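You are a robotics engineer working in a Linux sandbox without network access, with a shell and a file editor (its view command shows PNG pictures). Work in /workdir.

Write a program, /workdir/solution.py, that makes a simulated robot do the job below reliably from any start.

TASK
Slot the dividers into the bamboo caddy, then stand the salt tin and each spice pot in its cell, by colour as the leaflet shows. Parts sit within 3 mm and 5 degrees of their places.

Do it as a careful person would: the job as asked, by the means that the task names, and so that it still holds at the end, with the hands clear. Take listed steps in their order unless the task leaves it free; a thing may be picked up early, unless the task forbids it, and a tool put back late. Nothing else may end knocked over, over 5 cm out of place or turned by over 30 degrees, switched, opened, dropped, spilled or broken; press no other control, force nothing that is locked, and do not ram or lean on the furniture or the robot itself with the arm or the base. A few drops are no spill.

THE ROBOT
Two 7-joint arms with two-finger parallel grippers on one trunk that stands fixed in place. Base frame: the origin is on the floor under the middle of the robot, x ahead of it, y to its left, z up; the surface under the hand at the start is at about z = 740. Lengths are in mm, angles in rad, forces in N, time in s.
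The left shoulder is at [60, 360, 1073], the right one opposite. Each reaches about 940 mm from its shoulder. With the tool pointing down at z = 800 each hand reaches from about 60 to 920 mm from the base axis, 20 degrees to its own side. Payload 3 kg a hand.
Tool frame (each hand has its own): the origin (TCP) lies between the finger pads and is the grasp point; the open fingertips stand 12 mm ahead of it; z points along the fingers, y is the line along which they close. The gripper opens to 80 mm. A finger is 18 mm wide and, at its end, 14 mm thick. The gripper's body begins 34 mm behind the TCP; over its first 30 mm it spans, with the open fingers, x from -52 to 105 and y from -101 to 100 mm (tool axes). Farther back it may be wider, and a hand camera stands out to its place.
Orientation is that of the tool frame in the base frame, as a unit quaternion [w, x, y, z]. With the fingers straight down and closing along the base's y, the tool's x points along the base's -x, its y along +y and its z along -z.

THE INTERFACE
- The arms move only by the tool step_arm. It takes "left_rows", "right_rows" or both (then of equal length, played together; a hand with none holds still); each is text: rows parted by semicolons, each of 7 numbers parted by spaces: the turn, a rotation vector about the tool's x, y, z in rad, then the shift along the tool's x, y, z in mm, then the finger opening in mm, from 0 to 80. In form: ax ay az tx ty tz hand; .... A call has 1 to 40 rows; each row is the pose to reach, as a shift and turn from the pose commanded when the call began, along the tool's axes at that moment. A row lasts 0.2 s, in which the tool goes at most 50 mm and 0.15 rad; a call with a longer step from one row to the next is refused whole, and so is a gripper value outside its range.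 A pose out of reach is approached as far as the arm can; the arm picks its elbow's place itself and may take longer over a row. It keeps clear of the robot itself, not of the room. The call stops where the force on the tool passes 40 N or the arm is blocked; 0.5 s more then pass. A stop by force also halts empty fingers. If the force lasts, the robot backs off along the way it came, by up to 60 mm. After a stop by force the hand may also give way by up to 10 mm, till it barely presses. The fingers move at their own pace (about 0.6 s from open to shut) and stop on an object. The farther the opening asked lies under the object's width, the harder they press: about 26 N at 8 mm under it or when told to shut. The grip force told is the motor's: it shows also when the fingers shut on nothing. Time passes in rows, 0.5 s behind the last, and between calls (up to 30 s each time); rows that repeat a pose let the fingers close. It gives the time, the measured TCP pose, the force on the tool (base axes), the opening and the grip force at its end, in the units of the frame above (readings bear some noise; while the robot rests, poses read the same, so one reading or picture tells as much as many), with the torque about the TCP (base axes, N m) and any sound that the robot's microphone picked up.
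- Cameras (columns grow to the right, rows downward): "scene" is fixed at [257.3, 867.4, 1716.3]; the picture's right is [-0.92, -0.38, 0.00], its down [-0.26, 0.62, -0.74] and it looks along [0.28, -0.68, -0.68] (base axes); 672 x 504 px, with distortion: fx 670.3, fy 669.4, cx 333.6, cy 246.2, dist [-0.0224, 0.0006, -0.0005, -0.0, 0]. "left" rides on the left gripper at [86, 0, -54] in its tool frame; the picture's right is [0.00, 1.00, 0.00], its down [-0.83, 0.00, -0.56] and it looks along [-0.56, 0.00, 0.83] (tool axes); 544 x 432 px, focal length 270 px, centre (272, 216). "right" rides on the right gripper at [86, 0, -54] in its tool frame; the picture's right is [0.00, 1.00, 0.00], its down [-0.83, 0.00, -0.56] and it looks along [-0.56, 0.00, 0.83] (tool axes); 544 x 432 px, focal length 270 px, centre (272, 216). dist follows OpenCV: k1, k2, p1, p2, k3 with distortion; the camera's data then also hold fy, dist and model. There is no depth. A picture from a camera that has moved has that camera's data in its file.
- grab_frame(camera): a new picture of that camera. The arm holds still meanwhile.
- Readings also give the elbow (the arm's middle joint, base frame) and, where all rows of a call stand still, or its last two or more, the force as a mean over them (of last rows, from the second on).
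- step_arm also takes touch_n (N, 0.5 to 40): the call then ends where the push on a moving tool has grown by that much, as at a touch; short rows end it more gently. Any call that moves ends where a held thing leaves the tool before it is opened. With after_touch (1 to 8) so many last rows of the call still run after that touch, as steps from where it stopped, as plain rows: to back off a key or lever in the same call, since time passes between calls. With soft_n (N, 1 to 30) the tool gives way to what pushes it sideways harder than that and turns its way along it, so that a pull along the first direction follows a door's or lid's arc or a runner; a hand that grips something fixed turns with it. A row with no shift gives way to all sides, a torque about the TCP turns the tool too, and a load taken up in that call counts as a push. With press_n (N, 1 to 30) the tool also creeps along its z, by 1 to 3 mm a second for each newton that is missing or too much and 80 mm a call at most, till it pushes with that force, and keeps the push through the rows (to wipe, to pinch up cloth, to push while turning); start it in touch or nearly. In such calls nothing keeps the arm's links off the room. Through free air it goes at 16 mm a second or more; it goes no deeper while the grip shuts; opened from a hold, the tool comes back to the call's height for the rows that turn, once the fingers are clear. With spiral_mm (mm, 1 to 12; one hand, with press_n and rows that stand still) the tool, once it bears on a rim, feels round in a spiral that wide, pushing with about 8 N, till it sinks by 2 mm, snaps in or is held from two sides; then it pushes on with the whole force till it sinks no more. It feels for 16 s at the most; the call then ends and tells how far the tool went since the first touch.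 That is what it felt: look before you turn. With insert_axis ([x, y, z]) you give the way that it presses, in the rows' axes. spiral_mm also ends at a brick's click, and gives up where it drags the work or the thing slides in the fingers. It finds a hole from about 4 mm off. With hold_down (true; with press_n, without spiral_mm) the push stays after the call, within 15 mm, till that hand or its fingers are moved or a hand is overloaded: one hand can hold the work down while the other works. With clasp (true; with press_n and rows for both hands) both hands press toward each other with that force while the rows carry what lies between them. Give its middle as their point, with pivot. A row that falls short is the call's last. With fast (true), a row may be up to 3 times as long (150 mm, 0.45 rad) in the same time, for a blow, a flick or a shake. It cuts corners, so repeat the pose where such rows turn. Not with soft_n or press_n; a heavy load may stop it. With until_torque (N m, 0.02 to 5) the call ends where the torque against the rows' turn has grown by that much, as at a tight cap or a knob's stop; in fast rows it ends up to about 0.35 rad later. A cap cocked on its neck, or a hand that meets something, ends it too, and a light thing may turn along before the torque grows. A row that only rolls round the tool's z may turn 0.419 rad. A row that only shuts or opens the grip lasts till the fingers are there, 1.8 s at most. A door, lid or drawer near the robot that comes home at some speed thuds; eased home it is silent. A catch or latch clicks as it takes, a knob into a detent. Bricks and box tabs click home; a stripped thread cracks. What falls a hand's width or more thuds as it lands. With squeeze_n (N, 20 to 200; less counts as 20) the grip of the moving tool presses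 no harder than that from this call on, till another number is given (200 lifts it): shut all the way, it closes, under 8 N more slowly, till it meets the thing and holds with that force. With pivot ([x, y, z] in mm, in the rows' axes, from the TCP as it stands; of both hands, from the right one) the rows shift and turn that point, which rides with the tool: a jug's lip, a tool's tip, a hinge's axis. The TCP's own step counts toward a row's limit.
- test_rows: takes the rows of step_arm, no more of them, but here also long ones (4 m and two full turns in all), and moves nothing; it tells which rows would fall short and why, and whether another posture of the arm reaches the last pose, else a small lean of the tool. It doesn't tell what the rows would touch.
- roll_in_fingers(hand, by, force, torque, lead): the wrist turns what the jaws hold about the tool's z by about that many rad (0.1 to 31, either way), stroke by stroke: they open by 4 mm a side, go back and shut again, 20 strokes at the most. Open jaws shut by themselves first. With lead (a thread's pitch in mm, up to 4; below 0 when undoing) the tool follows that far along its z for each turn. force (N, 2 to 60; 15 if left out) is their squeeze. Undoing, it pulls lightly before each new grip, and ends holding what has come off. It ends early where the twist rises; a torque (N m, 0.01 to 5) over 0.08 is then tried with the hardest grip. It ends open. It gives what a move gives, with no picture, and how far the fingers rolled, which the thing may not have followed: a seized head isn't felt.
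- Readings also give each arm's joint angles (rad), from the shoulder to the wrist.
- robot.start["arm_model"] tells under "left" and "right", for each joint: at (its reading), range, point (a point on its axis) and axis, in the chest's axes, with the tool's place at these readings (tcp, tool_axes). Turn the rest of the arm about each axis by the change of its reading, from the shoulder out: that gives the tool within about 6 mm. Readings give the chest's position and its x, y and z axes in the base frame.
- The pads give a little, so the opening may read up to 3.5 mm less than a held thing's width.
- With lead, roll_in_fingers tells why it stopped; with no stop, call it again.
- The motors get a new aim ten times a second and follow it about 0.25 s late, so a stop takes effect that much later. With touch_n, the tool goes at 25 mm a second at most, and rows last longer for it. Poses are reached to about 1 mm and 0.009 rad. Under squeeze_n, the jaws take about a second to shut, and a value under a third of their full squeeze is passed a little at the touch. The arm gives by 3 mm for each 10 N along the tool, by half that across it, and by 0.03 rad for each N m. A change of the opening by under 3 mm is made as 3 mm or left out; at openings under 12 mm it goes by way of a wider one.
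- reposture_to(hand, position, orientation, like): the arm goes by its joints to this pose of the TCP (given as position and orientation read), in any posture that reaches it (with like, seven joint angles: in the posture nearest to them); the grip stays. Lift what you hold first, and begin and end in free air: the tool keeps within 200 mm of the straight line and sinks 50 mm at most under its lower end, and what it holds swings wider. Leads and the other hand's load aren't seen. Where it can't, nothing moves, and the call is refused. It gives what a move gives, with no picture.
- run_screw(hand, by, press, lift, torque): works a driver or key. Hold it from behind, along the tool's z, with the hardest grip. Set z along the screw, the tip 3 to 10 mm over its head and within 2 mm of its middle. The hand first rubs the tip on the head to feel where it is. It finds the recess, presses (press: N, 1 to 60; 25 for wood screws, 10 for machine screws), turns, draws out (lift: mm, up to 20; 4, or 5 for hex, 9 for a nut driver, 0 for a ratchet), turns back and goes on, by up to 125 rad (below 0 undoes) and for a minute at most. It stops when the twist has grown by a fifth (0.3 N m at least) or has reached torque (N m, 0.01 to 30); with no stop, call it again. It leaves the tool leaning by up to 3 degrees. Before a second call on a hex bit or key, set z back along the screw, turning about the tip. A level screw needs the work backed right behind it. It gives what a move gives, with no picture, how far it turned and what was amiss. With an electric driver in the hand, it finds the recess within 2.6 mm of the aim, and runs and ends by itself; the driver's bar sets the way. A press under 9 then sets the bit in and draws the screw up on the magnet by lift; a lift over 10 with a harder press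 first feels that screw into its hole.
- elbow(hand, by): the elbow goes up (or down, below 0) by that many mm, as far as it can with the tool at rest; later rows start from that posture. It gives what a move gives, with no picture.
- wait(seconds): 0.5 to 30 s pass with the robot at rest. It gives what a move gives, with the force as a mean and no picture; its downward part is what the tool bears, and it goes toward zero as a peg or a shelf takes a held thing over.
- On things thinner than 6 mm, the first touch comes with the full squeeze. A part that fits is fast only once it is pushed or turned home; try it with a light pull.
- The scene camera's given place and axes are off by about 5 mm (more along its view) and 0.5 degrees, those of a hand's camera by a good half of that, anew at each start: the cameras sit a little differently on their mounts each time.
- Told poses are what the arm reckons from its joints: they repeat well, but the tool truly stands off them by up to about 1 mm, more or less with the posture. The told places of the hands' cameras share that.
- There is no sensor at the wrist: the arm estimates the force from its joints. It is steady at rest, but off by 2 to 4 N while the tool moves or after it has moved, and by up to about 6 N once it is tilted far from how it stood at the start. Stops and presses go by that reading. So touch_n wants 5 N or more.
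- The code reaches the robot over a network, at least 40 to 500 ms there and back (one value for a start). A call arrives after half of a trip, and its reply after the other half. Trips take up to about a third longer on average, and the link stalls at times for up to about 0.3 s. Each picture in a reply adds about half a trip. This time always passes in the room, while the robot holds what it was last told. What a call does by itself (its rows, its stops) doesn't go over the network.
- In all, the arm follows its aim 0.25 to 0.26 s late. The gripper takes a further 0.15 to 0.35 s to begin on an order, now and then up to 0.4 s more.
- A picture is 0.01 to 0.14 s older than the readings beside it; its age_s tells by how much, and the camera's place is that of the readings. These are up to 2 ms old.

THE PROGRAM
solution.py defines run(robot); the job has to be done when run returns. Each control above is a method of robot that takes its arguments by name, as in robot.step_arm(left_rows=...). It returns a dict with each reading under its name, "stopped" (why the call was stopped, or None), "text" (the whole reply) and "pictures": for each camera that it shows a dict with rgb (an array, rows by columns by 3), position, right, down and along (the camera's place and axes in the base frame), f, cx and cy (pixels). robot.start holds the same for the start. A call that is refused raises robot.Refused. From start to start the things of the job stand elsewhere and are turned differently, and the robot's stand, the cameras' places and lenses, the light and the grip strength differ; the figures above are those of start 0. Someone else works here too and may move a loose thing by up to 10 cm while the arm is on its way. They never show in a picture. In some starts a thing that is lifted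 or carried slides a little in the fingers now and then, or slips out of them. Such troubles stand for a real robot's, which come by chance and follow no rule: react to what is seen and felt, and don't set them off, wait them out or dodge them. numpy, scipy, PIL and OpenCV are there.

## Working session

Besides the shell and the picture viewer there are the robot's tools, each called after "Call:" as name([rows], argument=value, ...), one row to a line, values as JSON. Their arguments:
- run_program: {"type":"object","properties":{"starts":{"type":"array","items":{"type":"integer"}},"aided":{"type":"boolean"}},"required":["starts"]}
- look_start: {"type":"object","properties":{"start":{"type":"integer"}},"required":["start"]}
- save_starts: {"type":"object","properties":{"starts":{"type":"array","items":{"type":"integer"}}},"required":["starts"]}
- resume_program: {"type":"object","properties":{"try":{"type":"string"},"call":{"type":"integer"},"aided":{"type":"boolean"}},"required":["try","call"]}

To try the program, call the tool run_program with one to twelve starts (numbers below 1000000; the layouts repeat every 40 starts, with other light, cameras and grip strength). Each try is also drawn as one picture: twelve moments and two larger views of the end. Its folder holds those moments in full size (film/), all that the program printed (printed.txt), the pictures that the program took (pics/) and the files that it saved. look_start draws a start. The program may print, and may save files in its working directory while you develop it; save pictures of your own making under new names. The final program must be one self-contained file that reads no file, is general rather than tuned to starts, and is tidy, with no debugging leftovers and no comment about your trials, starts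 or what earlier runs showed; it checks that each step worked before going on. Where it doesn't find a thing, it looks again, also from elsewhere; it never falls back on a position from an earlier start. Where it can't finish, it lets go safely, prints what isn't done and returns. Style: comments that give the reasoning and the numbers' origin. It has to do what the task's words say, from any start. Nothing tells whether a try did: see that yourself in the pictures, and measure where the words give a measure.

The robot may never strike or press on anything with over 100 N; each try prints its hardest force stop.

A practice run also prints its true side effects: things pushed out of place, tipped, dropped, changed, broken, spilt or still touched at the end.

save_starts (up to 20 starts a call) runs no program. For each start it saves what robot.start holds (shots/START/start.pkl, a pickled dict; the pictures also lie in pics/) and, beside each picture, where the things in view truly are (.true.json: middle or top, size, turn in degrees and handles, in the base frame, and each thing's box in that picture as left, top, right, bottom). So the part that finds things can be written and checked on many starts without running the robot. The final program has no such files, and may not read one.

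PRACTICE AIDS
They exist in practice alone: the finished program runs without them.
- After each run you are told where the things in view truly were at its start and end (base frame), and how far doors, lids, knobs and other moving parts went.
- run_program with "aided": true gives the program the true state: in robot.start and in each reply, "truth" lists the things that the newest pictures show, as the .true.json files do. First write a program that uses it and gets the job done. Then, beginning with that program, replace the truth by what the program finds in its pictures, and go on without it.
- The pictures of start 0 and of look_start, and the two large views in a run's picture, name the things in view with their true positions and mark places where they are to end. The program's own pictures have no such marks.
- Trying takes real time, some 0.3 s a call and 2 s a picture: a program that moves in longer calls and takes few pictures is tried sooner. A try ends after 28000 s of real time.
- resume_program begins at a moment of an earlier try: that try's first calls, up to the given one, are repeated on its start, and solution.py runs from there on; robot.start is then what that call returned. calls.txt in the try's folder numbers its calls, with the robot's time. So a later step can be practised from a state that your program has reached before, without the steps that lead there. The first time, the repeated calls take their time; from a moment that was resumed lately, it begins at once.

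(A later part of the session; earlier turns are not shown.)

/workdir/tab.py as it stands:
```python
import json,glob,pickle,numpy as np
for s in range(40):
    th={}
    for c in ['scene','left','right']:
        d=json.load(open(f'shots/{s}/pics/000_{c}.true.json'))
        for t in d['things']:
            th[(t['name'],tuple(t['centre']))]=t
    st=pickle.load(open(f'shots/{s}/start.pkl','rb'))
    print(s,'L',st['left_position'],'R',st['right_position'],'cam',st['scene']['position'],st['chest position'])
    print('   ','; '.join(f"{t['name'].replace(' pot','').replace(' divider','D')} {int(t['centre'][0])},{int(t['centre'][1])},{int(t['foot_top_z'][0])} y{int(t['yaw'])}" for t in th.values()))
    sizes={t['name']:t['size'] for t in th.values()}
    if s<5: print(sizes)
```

```bash
cd /workdir; sed -i "s/st\['scene'\]/st['pictures']['scene']/" tab.py; python3 tab.py
python3 - <<'E'
import pickle,cv2,numpy as np
ims=[pickle.load(open(f'/workdir/shots/{s}/start.pkl','rb'))['pictures']['scene']['rgb'] for s in range(12)]
m=np.vstack([np.hstack(ims[i*3:i*3+3]) for i in range(4)])
cv2.imwrite('/workdir/pics/m1.png',m[...,::-1])
print(pickle.load(open(f'/workdir/shots/0/start.pkl','rb')).keys())
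E
```

```text
0 L [486.1, 205.1, 1089.6] R [487.9, -292.1, 1051.3] cam [ 257.3  867.4 1716.3] [0.0, 0.0, 1073.0]
    bamboo caddy 711,3,740 y-83; longD 705,300,748 y-2; crossD 653,257,748 y-2; crossD 651,212,748 y-2; shortD 785,229,748 y-2; paprika 561,-326,740 y-31; turmeric 761,-189,740 y133; oregano 655,-344,740 y-58; cumin 481,-69,740 y-150; pepper 597,-201,740 y-146; juniper 417,-215,740 y118; sea salt tin 570,35,740 y100; pulp strainer 595,-480,740 y-90; divider holder 703,255,740 y-92
{'bamboo caddy': [254.0, 134.0, 46.0], 'long divider': [241.0, 6.0, 40.0], 'cross divider': [121.0, 6.0, 40.0], 'short divider': [64.0, 6.0, 40.0], 'paprika pot': [50.0, 50.0, 86.0], 'turmeric pot': [50.0, 50.0, 86.0], 'oregano pot': [50.0, 50.0, 86.0], 'cumin pot': [50.0, 50.0, 86.0], 'pepper pot': [50.0, 50.0, 86.0], 'juniper pot': [50.0, 50.0, 86.0], 'sea salt tin': [109.0, 49.0, 82.0], 'pulp strainer': [112.0, 112.0, 30.0], 'divider holder': [124.0, 240.0, 18.0]}
1 L [469.6, 246.7, 1058.3] R [499.3, -145.0, 1065.8] cam [ 281.2  982.8 1750.1] [-0.0, 0.1, 1073.2]
    bamboo caddy 680,121,740 y101; longD 639,437,748 y-14; crossD 579,406,748 y-14; crossD 569,362,748 y-14; shortD 703,352,748 y-14; paprika 631,-161,740 y-94; turmeric 777,-83,740 y-118; oregano 760,-177,740 y-173; cumin 468,2,740 y-166; pepper 601,-58,740 y-91; juniper 537,-159,740 y-163; sea salt tin 475,149,740 y-133; pulp strainer 595,-330,740 y-90; divider holder 628,393,740 y-104
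{'bamboo caddy': [254.0, 134.0, 46.0], 'long divider': [241.0, 6.0, 40.0], 'cross divider': [121.0, 6.0, 40.0], 'short divider': [64.0, 6.0, 40.0], 'paprika pot': [50.0, 50.0, 86.0], 'turmeric pot': [50.0, 50.0, 86.0], 'oregano pot': [50.0, 50.0, 86.0], 'cumin pot': [50.0, 50.0, 86.0], 'pepper pot': [50.0, 50.0, 86.0], 'juniper pot': [50.0, 50.0, 86.0], 'sea salt tin': [109.0, 49.0, 82.0], 'pulp strainer': [112.0, 112.0, 30.0], 'divider holder': [124.0, 240.0, 18.0]}
2 L [476.0, 221.1, 1052.5] R [510.2, -203.0, 1011.5] cam [ 410.7 -104.4 1779.5] [0.1, -0.1, 1073.0]
    bamboo caddy 655,88,740 y-88; longD 634,359,748 y-7; crossD 579,320,748 y-7; crossD 573,276,748 y-7; shortD 708,282,748 y-7; paprika 499,-209,740 y162; turmeric 735,-146,740 y-78; oregano 750,-309,740 y73; cumin 501,-44,740 y-177; pepper 663,-133,740 y-86; juniper 574,-135,740 y-100; sea salt tin 495,42,740 y180; pulp strainer 595,-380,740 y-90; divider holder 628,314,740 y-97; drip dish 555,-525,740 y-90; spouted juice bowl 716,-471,740 y-102
{'bamboo caddy': [254.0, 134.0, 46.0], 'long divider': [241.0, 6.0, 40.0], 'cross divider': [121.0, 6.0, 40.0], 'short divider': [64.0, 6.0, 40.0], 'paprika pot': [50.0, 50.0, 86.0], 'turmeric pot': [50.0, 50.0, 86.0], 'oregano pot': [50.0, 50.0, 86.0], 'cumin pot': [50.0, 50.0, 86.0], 'pepper pot': [50.0, 50.0, 86.0], 'juniper pot': [50.0, 50.0, 86.0], 'sea salt tin': [109.0, 49.0, 82.0], 'pulp strainer': [112.0, 112.0, 30.0], 'divider holder': [124.0, 240.0, 18.0], 'drip dish': [70.0, 70.0, 19.0], 'spouted juice bowl': [124.0, 162.0, 45.0]}
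3 L [570.4, 279.3, 1048.0] R [629.4, -204.2, 1048.9] cam [ -55.9  881.1 1557.3] [0.3, 0.1, 1072.9]
    bamboo caddy 664,116,740 y-88; longD 626,397,748 y-4; crossD 573,356,748 y-4; crossD 570,311,748 y-4; shortD 705,324,748 y-4; paprika 610,-186,740 y-66; turmeric 744,-122,740 y2; oregano 799,-219,740 y20; cumin 536,1,740 y-103; pepper 627,-98,740 y-129; juniper 384,-2,740 y-106; sea salt tin 537,171,740 y-108; divider holder 623,352,740 y-94; pulp strainer 595,-330,740 y-90; spouted juice bowl 716,-421,740 y-102; leaflet 892,154,740 y-92
{'bamboo caddy': [254.0, 134.0, 46.0], 'long divider': [241.0, 6.0, 40.0], 'cross divider': [121.0, 6.0, 40.0], 'short divider': [64.0, 6.0, 40.0], 'paprika pot': [50.0, 50.0, 86.0], 'turmeric pot': [50.0, 50.0, 86.0], 'oregano pot': [50.0, 50.0, 86.0], 'cumin pot': [50.0, 50.0, 86.0], 'pepper pot': [50.0, 50.0, 86.0], 'juniper pot': [50.0, 50.0, 86.0], 'sea salt tin': [109.0, 49.0, 82.0], 'divider holder': [124.0, 240.0, 18.0], 'pulp strainer': [112.0, 112.0, 30.0], 'spouted juice bowl': [124.0, 162.0, 45.0], 'leaflet': [420.0, 193.0, 265.0]}
4 L [586.9, 236.2, 1013.4] R [570.4, -249.9, 1032.9] cam [ 418.5   -3.4 1797.8] [0.0, 0.1, 1073.1]
    bamboo caddy 686,-15,740 y-89; longD 684,282,748 y-29; crossD 619,267,748 y-29; crossD 597,227,748 y-29; shortD 725,183,748 y-29; paprika 609,-328,740 y-97; turmeric 796,-199,740 y-130; oregano 782,-336,740 y-128; cumin 529,-130,740 y-141; pepper 678,-189,740 y90; juniper 426,-153,740 y63; sea salt tin 488,45,740 y44; divider holder 663,243,740 y-119; pulp strainer 595,-480,740 y-90; leaflet 933,66,740 y-92
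{'bamboo caddy': [254.0, 134.0, 46.0], 'long divider': [241.0, 6.0, 40.0], 'cross divider': [121.0, 6.0, 40.0], 'short divider': [64.0, 6.0, 40.0], 'paprika pot': [50.0, 50.0, 86.0], 'turmeric pot': [50.0, 50.0, 86.0], 'oregano pot': [50.0, 50.0, 86.0], 'cumin pot': [50.0, 50.0, 86.0], 'pepper pot': [50.0, 50.0, 86.0], 'juniper pot': [50.0, 50.0, 86.0], 'sea salt tin': [109.0, 49.0, 82.0], 'divider holder': [124.0, 240.0, 18.0], 'pulp strainer': [112.0, 112.0, 30.0], 'leaflet': [420.0, 193.0, 265.0]}
5 L [542.6, 141.1, 1054.6] R [585.5, -230.2, 1059.9] cam [ 328.6  718.7 1223.9] [0.2, -0.1, 1072.9]
    bamboo caddy 781,8,740 y-89; longD 708,287,748 y14; crossD 670,232,748 y14; crossD 681,188,748 y14; shortD 805,242,748 y14; paprika 646,-283,740 y140; turmeric 786,-183,740 y-105; oregano 773,-324,740 y49; cumin 638,-68,740 y52; pepper 685,-195,740 y-67; juniper 475,-47,740 y-83; sea salt tin 475,49,740 y22; divider holder 719,244,740 y-76; pulp strainer 645,-430,740 y-90
6 L [478.3, 190.1, 1031.7] R [494.1, -274.3, 1041.8] cam [ 379.1  -21.7 1742.6] [0.1, 0.1, 1072.9]
    bamboo caddy 683,2,740 y-91; longD 691,285,748 y-11; crossD 633,250,748 y-11; crossD 625,206,748 y-11; shortD 760,203,748 y-11; paprika 525,-316,740 y-144; turmeric 871,-262,740 y86; oregano 624,-292,740 y100; cumin 522,-19,740 y137; pepper 708,-186,740 y21; juniper 527,-104,740 y-160; sea salt tin 479,91,740 y-110; pulp strainer 595,-430,740 y-90; divider holder 682,241,740 y-101; drip dish 555,-575,740 y-90; spouted juice bowl 716,-521,740 y-102
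7 L [502.3, 253.8, 1074.9] R [579.9, -207.2, 1052.6] cam [  52.4 -530.1 1377.9] [0.0, 0.0, 1073.2]
    bamboo caddy 707,8,740 y-78; longD 599,307,748 y-19; crossD 537,281,748 y-19; crossD 522,239,748 y-19; shortD 655,217,748 y-19; paprika 604,-310,740 y-37; turmeric 749,-189,740 y49; oregano 693,-275,740 y32; cumin 405,-118,740 y-31; pepper 541,-115,740 y-161; juniper 437,-220,740 y-84; sea salt tin 491,-29,740 y-11; divider holder 584,265,740 y-109; pulp strainer 595,-430,740 y-90
8 L [544.1, 346.8, 1038.5] R [497.0, -141.8, 1014.0] cam [ 406.4  839.6 1472.3] [-0.0, -0.1, 1073.0]
    bamboo caddy 757,177,740 y-84; longD 674,480,748 y-29; crossD 609,465,748 y-29; crossD 587,426,748 y-29; shortD 714,381,748 y-29; paprika 742,-114,740 y-102; turmeric 819,-43,740 y-101; oregano 837,-181,740 y144; cumin 623,175,740 y155; pepper 658,-39,740 y-91; juniper 570,-118,740 y-147; sea salt tin 463,232,740 y-18; divider holder 652,441,740 y-119; pulp strainer 645,-280,740 y-90; drip dish 605,-425,740 y-90; spouted juice bowl 766,-371,740 y-102
9 L [485.9, 210.8, 1004.6] R [531.7, -193.4, 1040.1] cam [ 257.5  999.5 1597.9] [-0.1, 0.1, 1073.1]
    bamboo caddy 654,39,740 y-83; longD 643,345,748 y16; crossD 607,288,748 y16; crossD 619,245,748 y16; shortD 741,303,748 y16; paprika 631,-292,740 y-74; turmeric 764,-191,740 y-130; oregano 713,-291,740 y-131; cumin 525,-61,740 y112; pepper 621,-149,740 y102; juniper 384,-188,740 y-124; sea salt tin 468,133,740 y55; divider holder 655,301,740 y-74; pulp strainer 595,-430,740 y-90
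10 L [555.8, 343.0, 996.7] R [498.7, -164.6, 988.5] cam [ 424.2 -409.8 1609.1] [-0.0, 0.0, 1073.0]
    bamboo caddy 707,124,740 y-86; longD 672,434,748 y-5; crossD 619,394,748 y-5; crossD 615,349,748 y-5; shortD 750,361,748 y-5; paprika 592,-203,740 y111; turmeric 732,-90,740 y-164; oregano 677,-173,740 y-173; cumin 511,57,740 y-99; pepper 626,-80,740 y144; juniper 481,-29,740 y-22; sea salt tin 571,240,740 y87; divider holder 669,389,740 y-95; pulp strainer 595,-330,740 y-90; drip dish 555,-475,740 y-90; spouted juice bowl 716,-421,740 y-102
11 L [512.9, 162.2, 1023.5] R [518.4, -270.2, 1081.2] cam [ 535.6  501.1 1569.2] [-0.2, -0.1, 1073.1]
    bamboo caddy 757,-42,740 y-91; longD 736,252,748 y22; crossD 707,192,748 y22; crossD 724,150,748 y22; shortD 839,222,748 y22; paprika 811,-385,740 y122; turmeric 863,-213,740 y-1; oregano 874,-295,740 y-168; cumin 590,-138,740 y-137; pepper 781,-266,740 y-62; juniper 673,-233,740 y-83; sea salt tin 586,-22,740 y-179; divider holder 753,211,740 y-68; pulp strainer 695,-480,740 y-90
12 L [616.9, 303.2, 1090.6] R [567.1, -313.8, 1054.2] cam [ 268.7  -46.1 2087.9] [0.0, -0.0, 1072.9]
    bamboo caddy 746,17,740 y-87; longD 679,342,748 y-7; crossD 624,304,748 y-7; crossD 618,259,748 y-7; shortD 754,265,748 y-7; paprika 506,-308,740 y-46; turmeric 772,-181,740 y-94; oregano 875,-269,740 y-95; cumin 584,-46,740 y-169; pepper 645,-222,740 y11; juniper 480,-68,740 y86; sea salt tin 541,58,740 y172; pulp strainer 645,-430,740 y-90; divider holder 674,297,740 y-97; drip dish 605,-575,740 y-90; spouted juice bowl 766,-521,740 y-102
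13 L [672.1, 169.8, 1068.9] R [499.7, -206.4, 1060.9] cam [ 190.1  574.3 1350.1] [-0.0, 0.1, 1073.1]
    bamboo caddy 773,-4,740 y-87; longD 601,277,748 y-10; crossD 544,241,748 y-10; crossD 537,196,748 y-10; shortD 672,197,748 y-10; paprika 688,-294,740 y124; turmeric 773,-188,740 y-96; oregano 796,-311,740 y65; cumin 618,-72,740 y-71; pepper 691,-197,740 y-68; juniper 476,-166,740 y-125; sea salt tin 596,44,740 y44; divider holder 594,233,740 y-100; pulp strainer 645,-430,740 y-90; leaflet 987,-21,740 y-88
14 L [454.2, 249.9, 1064.4] R [553.6, -131.6, 1037.8] cam [ 442.   800.3 1432.7] [-0.1, -0.0, 1073.1]
    bamboo caddy 739,119,740 y-98; longD 713,438,748 y24; crossD 685,377,748 y24; crossD 703,336,748 y24; shortD 816,410,748 y24; paprika 600,-152,740 y-38; turmeric 808,-103,740 y-56; oregano 710,-215,740 y-86; cumin 485,141,740 y-162; pepper 707,-104,740 y-71; juniper 583,-59,740 y92; sea salt tin 569,200,740 y83; pulp strainer 645,-330,740 y-90; divider holder 731,397,740 y-66
15 L [573.8, 253.4, 1059.4] R [487.6, -186.9, 1063.3] cam [ 420.8 -697.5 1387.3] [0.2, 0.0, 1073.1]
    bamboo caddy 794,46,740 y-93; longD 761,345,748 y-11; crossD 703,311,748 y-11; crossD 695,267,748 y-11; shortD 830,264,748 y-11; paprika 579,-290,740 y49; turmeric 839,-186,740 y-68; oregano 793,-312,740 y-13; cumin 541,-107,740 y-49; pepper 741,-146,740 y126; juniper 651,-181,740 y144; sea salt tin 650,96,740 y103; divider holder 752,301,740 y-101; pulp strainer 695,-430,740 y-90
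16 L [529.2, 337.7, 1063.2] R [636.5, -193.9, 1027.9] cam [ 172.7 1424.2 1712.1] [0.1, 0.0, 1072.9]
    bamboo caddy 719,112,740 y-109; longD 695,422,748 y7; crossD 651,371,748 y7; crossD 657,327,748 y7; shortD 786,366,748 y7; paprika 679,-186,740 y-60; turmeric 783,-93,740 y-103; oregano 794,-192,740 y-145; cumin 512,17,740 y-79; pepper 677,-81,740 y-87; juniper 549,-78,740 y6; sea salt tin 505,178,740 y180; pulp strainer 645,-330,740 y-90; divider holder 701,377,740 y-83; spouted juice bowl 766,-421,740 y-102; drip dish 605,-475,740 y-90
17 L [557.6, 307.5, 1022.8] R [586.6, -219.9, 1038.8] cam [ 480.4  810.5 1383.2] [-0.1, 0.0, 1073.1]
    bamboo caddy 763,165,740 y-91; longD 743,444,748 y1; crossD 695,398,748 y1; crossD 696,353,748 y1; shortD 828,380,748 y1; paprika 735,-170,740 y-82; turmeric 828,-59,740 y-16; oregano 855,-203,740 y119; cumin 571,17,740 y4; pepper 751,-90,740 y-84; juniper 635,-175,740 y118; sea salt tin 569,165,740 y140; pulp strainer 695,-330,740 y-90; divider holder 744,400,740 y-89; drip dish 655,-475,740 y-90; spouted juice bowl 816,-421,740 y-102
18 L [530.3, 208.6, 1027.5] R [509.1, -261.1, 1064.5] cam [  -80.9 -1089.1  1865.8] [0.1, 0.1, 1073.0]
    bamboo caddy 705,15,740 y-91; longD 636,340,748 y6; crossD 591,290,748 y6; crossD 596,245,748 y6; shortD 726,283,748 y6; paprika 564,-236,740 y-109; turmeric 757,-162,740 y-98; oregano 654,-275,740 y-64; cumin 557,-117,740 y-64; pepper 646,-168,740 y-45; juniper 448,-183,740 y7; sea salt tin 513,22,740 y178; divider holder 641,296,740 y-84; pulp strainer 595,-430,740 y-90; drip dish 555,-575,740 y-90
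19 L [568.9, 201.9, 1034.8] R [560.1, -281.7, 994.9] cam [ 346.8  818.  1192.5] [-0.1, -0.1, 1073.0]
    bamboo caddy 719,47,740 y-80; longD 682,344,748 y-10; crossD 625,308,748 y-10; crossD 617,264,748 y-10; shortD 752,263,748 y-10; paprika 566,-260,740 y-49; turmeric 734,-156,740 y83; oregano 834,-265,740 y-155; cumin 474,-41,740 y-18; pepper 582,-159,740 y-100; juniper 467,-136,740 y61; sea salt tin 545,70,740 y-74; pulp strainer 595,-430,740 y-90; divider holder 674,299,740 y-100; spouted juice bowl 716,-521,740 y-102; drip dish 555,-575,740 y-90
20 L [585.2, 304.7, 1024.7] R [532.2, -271.6, 1016.8] cam [ 318.8  -53.8 1746. ] [0.0, -0.0, 1073.1]
    bamboo caddy 786,47,740 y-87; longD 671,352,748 y-17; crossD 611,324,748 y-17; crossD 598,281,748 y-17; shortD 732,264,748 y-17; paprika 779,-255,740 y-5; turmeric 877,-197,740 y-160; oregano 854,-304,740 y101; cumin 595,-28,740 y-22; pepper 718,-148,740 y169; juniper 533,-107,740 y-107; sea salt tin 584,77,740 y-132; divider holder 658,309,740 y-107; pulp strainer 645,-380,740 y-90; drip dish 605,-525,740 y-90; spouted juice bowl 766,-471,740 y-102
21 L [526.7, 259.3, 1055.0] R [537.0, -251.4, 996.0] cam [ 316.9  948.9 1685.7] [-0.2, 0.0, 1073.2]
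    bamboo caddy 806,56,740 y-75; longD 700,387,748 y26; crossD 674,325,748 y26; crossD 694,284,748 y26; shortD 804,363,748 y26; paprika 696,-221,740 y-47; turmeric 836,-162,740 y-178; oregano 775,-235,740 y-3; cumin 593,-11,740 y15; pepper 746,-134,740 y-82; juniper 544,-180,740 y-89; sea salt tin 595,163,740 y9; pulp strainer 695,-380,740 y-90; divider holder 719,347,740 y-64; drip dish 655,-525,740 y-90; spouted juice bowl 816,-471,740 y-102
22 L [618.1, 270.4, 1036.4] R [526.5, -167.8, 1080.0] cam [ 335.1 -669.7 1353.7] [0.1, -0.1, 1073.0]
    bamboo caddy 714,78,740 y-97; longD 668,348,748 y2; crossD 619,302,748 y2; crossD 620,257,748 y2; shortD 753,284,748 y2; paprika 675,-279,740 y-170; turmeric 775,-145,740 y-122; oregano 783,-263,740 y151; cumin 454,19,740 y155; pepper 693,-122,740 y-100; juniper 550,-105,740 y106; sea salt tin 480,126,740 y-21; divider holder 669,303,740 y-88; pulp strainer 595,-380,740 y-90
23 L [486.1, 244.5, 1051.6] R [530.6, -160.9, 1014.7] cam [ 431.4   62.6 1778.2] [0.1, -0.0, 1073.0]
    bamboo caddy 687,118,740 y-96; longD 655,437,748 y20; crossD 624,377,748 y20; crossD 640,335,748 y20; shortD 757,403,748 y20; paprika 684,-210,740 y-96; turmeric 765,-74,740 y8; oregano 764,-174,740 y4; cumin 473,43,740 y33; pepper 677,-99,740 y-98; juniper 475,-107,740 y160; sea salt tin 514,140,740 y24; pulp strainer 595,-330,740 y-90; divider holder 671,394,740 y-70; drip dish 555,-475,740 y-90; spouted juice bowl 716,-421,740 y-102
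24 L [551.3, 201.5, 988.1] R [617.1, -297.8, 1013.8] cam [-152.5  645.  2198.7] [-0.0, -0.1, 1073.1]
    bamboo caddy 674,-44,740 y-90; longD 642,258,748 y24; crossD 615,197,748 y24; crossD 633,156,748 y24; shortD 745,231,748 y24; paprika 606,-374,740 y-129; turmeric 759,-284,740 y137; oregano 725,-436,740 y32; cumin 540,-192,740 y-83; pepper 672,-253,740 y124; juniper 512,-304,740 y19; sea salt tin 511,-27,740 y-140; divider holder 660,217,740 y-66; pulp strainer 595,-480,740 y-90; leaflet 914,-109,740 y-88; spouted juice bowl 716,-571,740 y-102
25 L [664.8, 195.1, 1087.8] R [547.2, -307.4, 1081.3] cam [ 215.6  576.  1483.4] [-0.2, 0.0, 1072.9]
    bamboo caddy 722,1,740 y-93; longD 627,311,748 y-33; crossD 561,301,748 y-33; crossD 536,264,748 y-33; shortD 660,209,748 y-33; paprika 611,-306,740 y-130; turmeric 851,-291,740 y108; oregano 710,-325,740 y-38; cumin 554,-111,740 y-30; pepper 638,-184,740 y-133; juniper 431,-105,740 y179; sea salt tin 509,55,740 y-105; divider holder 603,274,740 y-123; pulp strainer 595,-430,740 y-90; leaflet 928,33,740 y-93; drip dish 555,-575,740 y-90
26 L [518.1, 263.3, 1002.8] R [603.8, -168.7, 1073.1] cam [ 128.4 1312.6 1796.8] [-0.1, 0.0, 1073.1]
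    bamboo caddy 789,101,740 y-96; longD 763,394,748 y14; crossD 725,338,748 y14; crossD 736,295,748 y14; shortD 859,349,748 y14; paprika 634,-169,740 y59; turmeric 865,-104,740 y-68; oregano 807,-260,740 y121; cumin 635,26,740 y-130; pepper 767,-83,740 y-106; juniper 519,-29,740 y39; sea salt tin 558,155,740 y24; divider holder 773,350,740 y-76; pulp strainer 695,-330,740 y-90
27 L [469.5, 236.0, 1047.6] R [514.3, -262.4, 1066.1] cam [ 375.4  670.3 1396.5] [-0.2, -0.2, 1073.0]
    bamboo caddy 707,31,740 y78; longD 622,309,748 y9; crossD 580,257,748 y9; crossD 587,212,748 y9; shortD 715,256,748 y9; paprika 587,-315,740 y75; turmeric 773,-190,740 y-88; oregano 728,-345,740 y-39; cumin 524,-57,740 y4; pepper 619,-163,740 y-118; juniper 470,-221,740 y-35; sea salt tin 528,72,740 y-170; divider holder 629,264,740 y-81; pulp strainer 595,-430,740 y-90; drip dish 555,-575,740 y-90
28 L [565.1, 299.2, 1052.2] R [545.5, -200.5, 1020.9] cam [  47.6  587.  1349.3] [0.0, -0.2, 1073.0]
    bamboo caddy 656,50,740 y-91; longD 676,375,748 y-5; crossD 623,335,748 y-5; crossD 619,290,748 y-5; shortD 753,301,748 y-5; paprika 613,-225,740 y148; turmeric 731,-146,740 y-87; oregano 732,-223,740 y-149; cumin 518,-26,740 y39; pepper 653,-143,740 y-87; juniper 416,-118,740 y-68; sea salt tin 508,179,740 y92; divider holder 672,331,740 y-95; pulp strainer 595,-380,740 y-90; spouted juice bowl 716,-471,740 y-102; drip dish 555,-525,740 y-90
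29 L [522.2, 225.0, 1015.7] R [633.8, -180.9, 986.4] cam [ 458.7  579.2 1636.1] [0.0, -0.1, 1073.2]
    bamboo caddy 796,104,740 y-93; longD 681,404,748 y-27; crossD 616,387,748 y-27; crossD 595,347,748 y-27; shortD 724,307,748 y-27; paprika 728,-206,740 y105; turmeric 835,-84,740 y70; oregano 843,-231,740 y-103; cumin 579,-44,740 y-64; pepper 757,-124,740 y92; juniper 607,-170,740 y125; sea salt tin 641,102,740 y24; pulp strainer 695,-330,740 y-90; divider holder 660,364,740 y-117; drip dish 655,-475,740 y-90; spouted juice bowl 816,-421,740 y-102
30 L [474.8, 308.2, 1030.8] R [648.3, -216.7, 1042.7] cam [ 120.6  968.5 2190.4] [0.0, 0.1, 1072.9]
    bamboo caddy 794,107,740 y-113; longD 755,417,748 y-14; crossD 696,386,748 y-14; crossD 684,342,748 y-14; shortD 819,332,748 y-14; paprika 575,-230,740 y-119; turmeric 852,-95,740 y-92; oregano 823,-220,740 y26; cumin 502,-47,740 y79; pepper 742,-133,740 y-70; juniper 609,-110,740 y62; sea salt tin 583,51,740 y38; pulp strainer 695,-330,740 y-90; drip dish 655,-475,740 y-90; divider holder 744,374,740 y-104; spouted juice bowl 816,-421,740 y-102
31 L [473.0, 357.3, 1076.6] R [609.0, -126.3, 1057.6] cam [ 431.4   87.1 1764.8] [0.1, -0.1, 1073.0]
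    bamboo caddy 664,159,740 y-82; longD 659,478,748 y26; crossD 633,416,748 y26; crossD 653,376,748 y26; shortD 763,454,748 y26; paprika 553,-124,740 y-179; turmeric 753,-53,740 y-108; oregano 884,-126,740 y47; cumin 476,159,740 y47; pepper 651,-29,740 y-53; juniper 403,57,740 y-91; sea salt tin 484,324,740 y-94; pulp strainer 595,-280,740 y-90; divider holder 678,438,740 y-64; spouted juice bowl 716,-371,740 y-102; drip dish 555,-425,740 y-90
32 L [552.2, 266.8, 993.2] R [521.5, -269.0, 1023.8] cam [ 413.9 -472.9 1636.2] [-0.0, 0.0, 1073.1]
    bamboo caddy 811,19,740 y-86; longD 767,321,748 y-2; crossD 716,277,748 y-2; crossD 715,232,748 y-2; shortD 849,251,748 y-2; paprika 628,-317,740 y5; turmeric 840,-170,740 y-20; oregano 816,-359,740 y-79; cumin 539,19,740 y156; pepper 730,-201,740 y-88; juniper 611,-183,740 y-178; sea salt tin 606,113,740 y-165; divider holder 766,276,740 y-92; pulp strainer 695,-430,740 y-90; drip dish 655,-575,740 y-90
33 L [495.5, 205.9, 991.0] R [497.2, -201.7, 1039.5] cam [  99.7  835.6 2252.4] [0.1, 0.2, 1073.0]
    bamboo caddy 739,81,740 y-93; longD 647,368,748 y-15; crossD 587,338,748 y-15; crossD 575,295,748 y-15; shortD 709,282,748 y-15; paprika 643,-259,740 y-55; turmeric 810,-129,740 y-164; oregano 747,-259,740 y-132; cumin 556,5,740 y71; pepper 689,-139,740 y-79; juniper 556,-152,740 y169; sea salt tin 587,155,740 y151; divider holder 635,325,740 y-105; pulp strainer 645,-380,740 y-90; drip dish 605,-525,740 y-90
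34 L [550.2, 164.4, 1046.6] R [591.4, -280.1, 1061.3] cam [ 323.2  733.3 1241.9] [-0.0, -0.1, 1073.0]
    bamboo caddy 736,-25,740 y-86; longD 551,268,748 y24; crossD 523,206,748 y24; crossD 541,165,748 y24; shortD 654,239,748 y24; paprika 649,-310,740 y48; turmeric 764,-202,740 y103; oregano 840,-294,740 y19; cumin 600,-120,740 y-161; pepper 667,-212,740 y-130; juniper 561,-238,740 y-111; sea salt tin 506,-12,740 y-57; divider holder 568,226,740 y-66; pulp strainer 595,-480,740 y-90; spouted juice bowl 716,-571,740 y-102
35 L [454.1, 251.2, 1085.0] R [505.4, -247.6, 1031.1] cam [ 319.9  890.7 1667.5] [-0.1, -0.2, 1073.1]
    bamboo caddy 778,68,740 y-94; longD 633,329,748 y-2; crossD 582,285,748 y-2; crossD 581,240,748 y-2; shortD 715,259,748 y-2; paprika 684,-269,740 y45; turmeric 807,-165,740 y48; oregano 900,-236,740 y153; cumin 503,-99,740 y-143; pepper 648,-100,740 y114; juniper 558,-191,740 y-21; sea salt tin 589,56,740 y81; pulp strainer 645,-380,740 y-90; divider holder 632,284,740 y-92; drip dish 605,-525,740 y-90
36 L [555.9, 156.6, 1031.7] R [509.0, -254.2, 1060.4] cam [ 297.   300.1 2054.5] [0.2, -0.1, 1073.0]
    bamboo caddy 642,-20,740 y-175; longD 696,292,748 y-3; crossD 644,249,748 y-3; crossD 641,204,748 y-3; shortD 776,221,748 y-3; paprika 614,-256,740 y103; turmeric 754,-201,740 y143; oregano 723,-292,740 y-6; cumin 408,-72,740 y124; pepper 625,-167,740 y29; juniper 467,-183,740 y-178; sea salt tin 468,194,740 y-104; divider holder 694,247,740 y-93; pulp strainer 595,-430,740 y-90; leaflet 937,26,740 y-90
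37 L [507.7, 216.2, 1077.1] R [612.7, -334.3, 1052.8] cam [ 421.2  595.3 1536.8] [0.1, -0.1, 1073.1]
    bamboo caddy 683,40,740 y-83; longD 674,316,748 y-4; crossD 621,274,748 y-4; crossD 618,229,748 y-4; shortD 752,243,748 y-4; paprika 642,-294,740 y137; turmeric 766,-200,740 y-121; oregano 755,-291,740 y180; cumin 523,-141,740 y64; pepper 661,-192,740 y-50; juniper 388,-215,740 y-125; sea salt tin 480,-5,740 y-121; pulp strainer 595,-430,740 y-90; spouted juice bowl 716,-521,740 y-102; divider holder 670,271,740 y-94; drip dish 555,-575,740 y-90
38 L [458.0, 246.7, 1037.0] R [549.3, -169.1, 1009.9] cam [ 311.5  658.6 1552. ] [-0.1, -0.1, 1073.1]
    bamboo caddy 783,151,740 y-89; longD 688,461,748 y-24; crossD 624,441,748 y-24; crossD 606,400,748 y-24; shortD 737,366,748 y-24; paprika 810,-206,740 y-43; turmeric 853,-60,740 y-169; oregano 949,-176,740 y23; cumin 649,143,740 y-2; pepper 742,-48,740 y-74; juniper 622,62,740 y-78; sea salt tin 520,156,740 y170; pulp strainer 695,-280,740 y-90; drip dish 655,-425,740 y-90; divider holder 670,420,740 y-114; spouted juice bowl 816,-371,740 y-102
39 L [539.8, 417.7, 1046.9] R [505.2, -162.2, 1023.5] cam [ 326.5 -514.7 1850.8] [-0.0, 0.1, 1073.1]
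    bamboo caddy 775,173,740 y-89; longD 646,467,748 y25; crossD 619,405,748 y25; crossD 639,364,748 y25; shortD 749,441,748 y25; paprika 720,-152,740 y-117; turmeric 826,-7,740 y-119; oregano 833,-95,740 y-86; cumin 595,25,740 y167; pepper 717,0,740 y-84; juniper 531,-96,740 y71; sea salt tin 644,201,740 y81; divider holder 665,426,740 y-65; pulp strainer 695,-280,740 y-90; drip dish 655,-425,740 y-90
dict_keys(['stopped', 'text', 't', 'left_position', 'left_orientation', 'left_contact_force', 'left_ft_torque', 'left_grip_width', 'left_grasp_force', 'left_joint angles', 'left_elbow', 'right_position', 'right_orientation', 'right_contact_force', 'right_ft_torque', 'right_grip_width', 'right_grasp_force', 'right_joint angles', 'right_elbow', 'chest position', 'chest axes', 'pictures', 'arm_model'])
```

View /workdir/pics/m1.png

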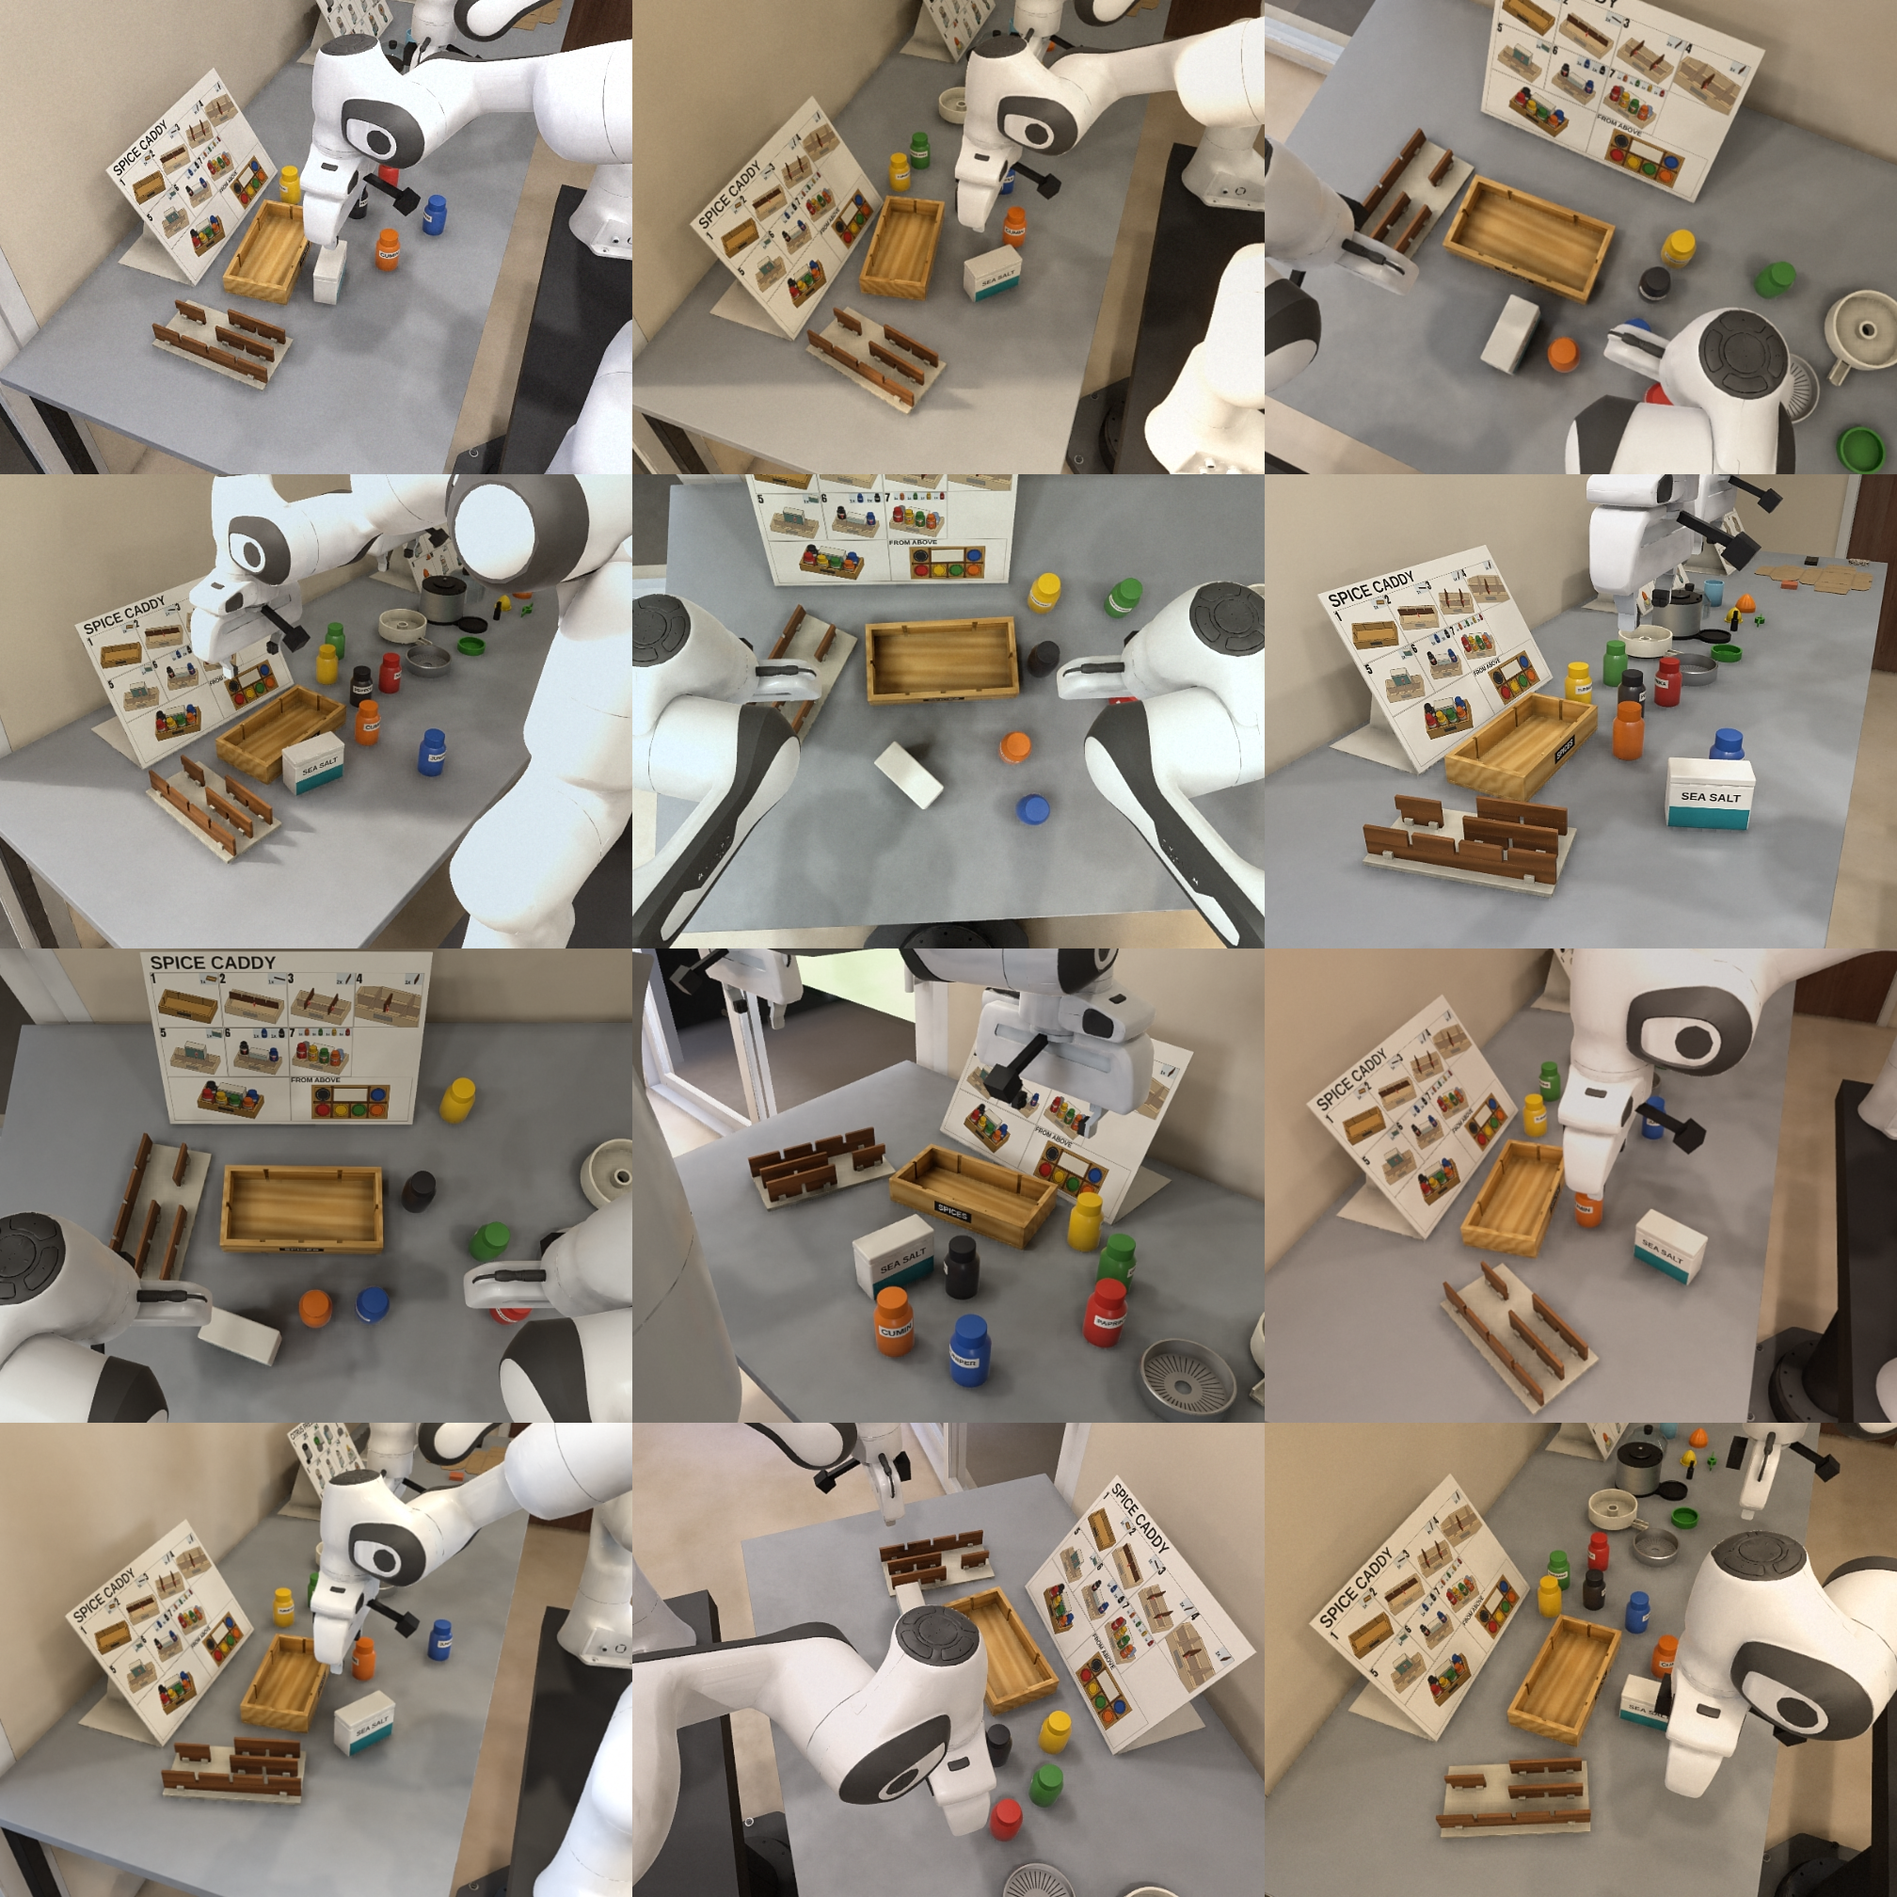

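```bash
cd /workdir; python3 - <<'E'
import pickle,cv2,numpy as np
for k,r in enumerate([range(12,24),range(24,36),list(range(36,40))+[1,27]]):
    ims=[pickle.load(open(f'/workdir/shots/{s}/start.pkl','rb'))['pictures']['scene']['rgb'].copy() for s in r]
    for s,i in zip(r,ims): cv2.putText(i,str(s),(5,25),0,0.9,(255,0,0),2)
    m=np.vstack([np.hstack(ims[i*3:i*3+3]) for i in range(len(ims)//3)])
    cv2.imwrite(f'/workdir/pics/m{k+2}.png',m[...,::-1])
E
```

```text
(no output)
```

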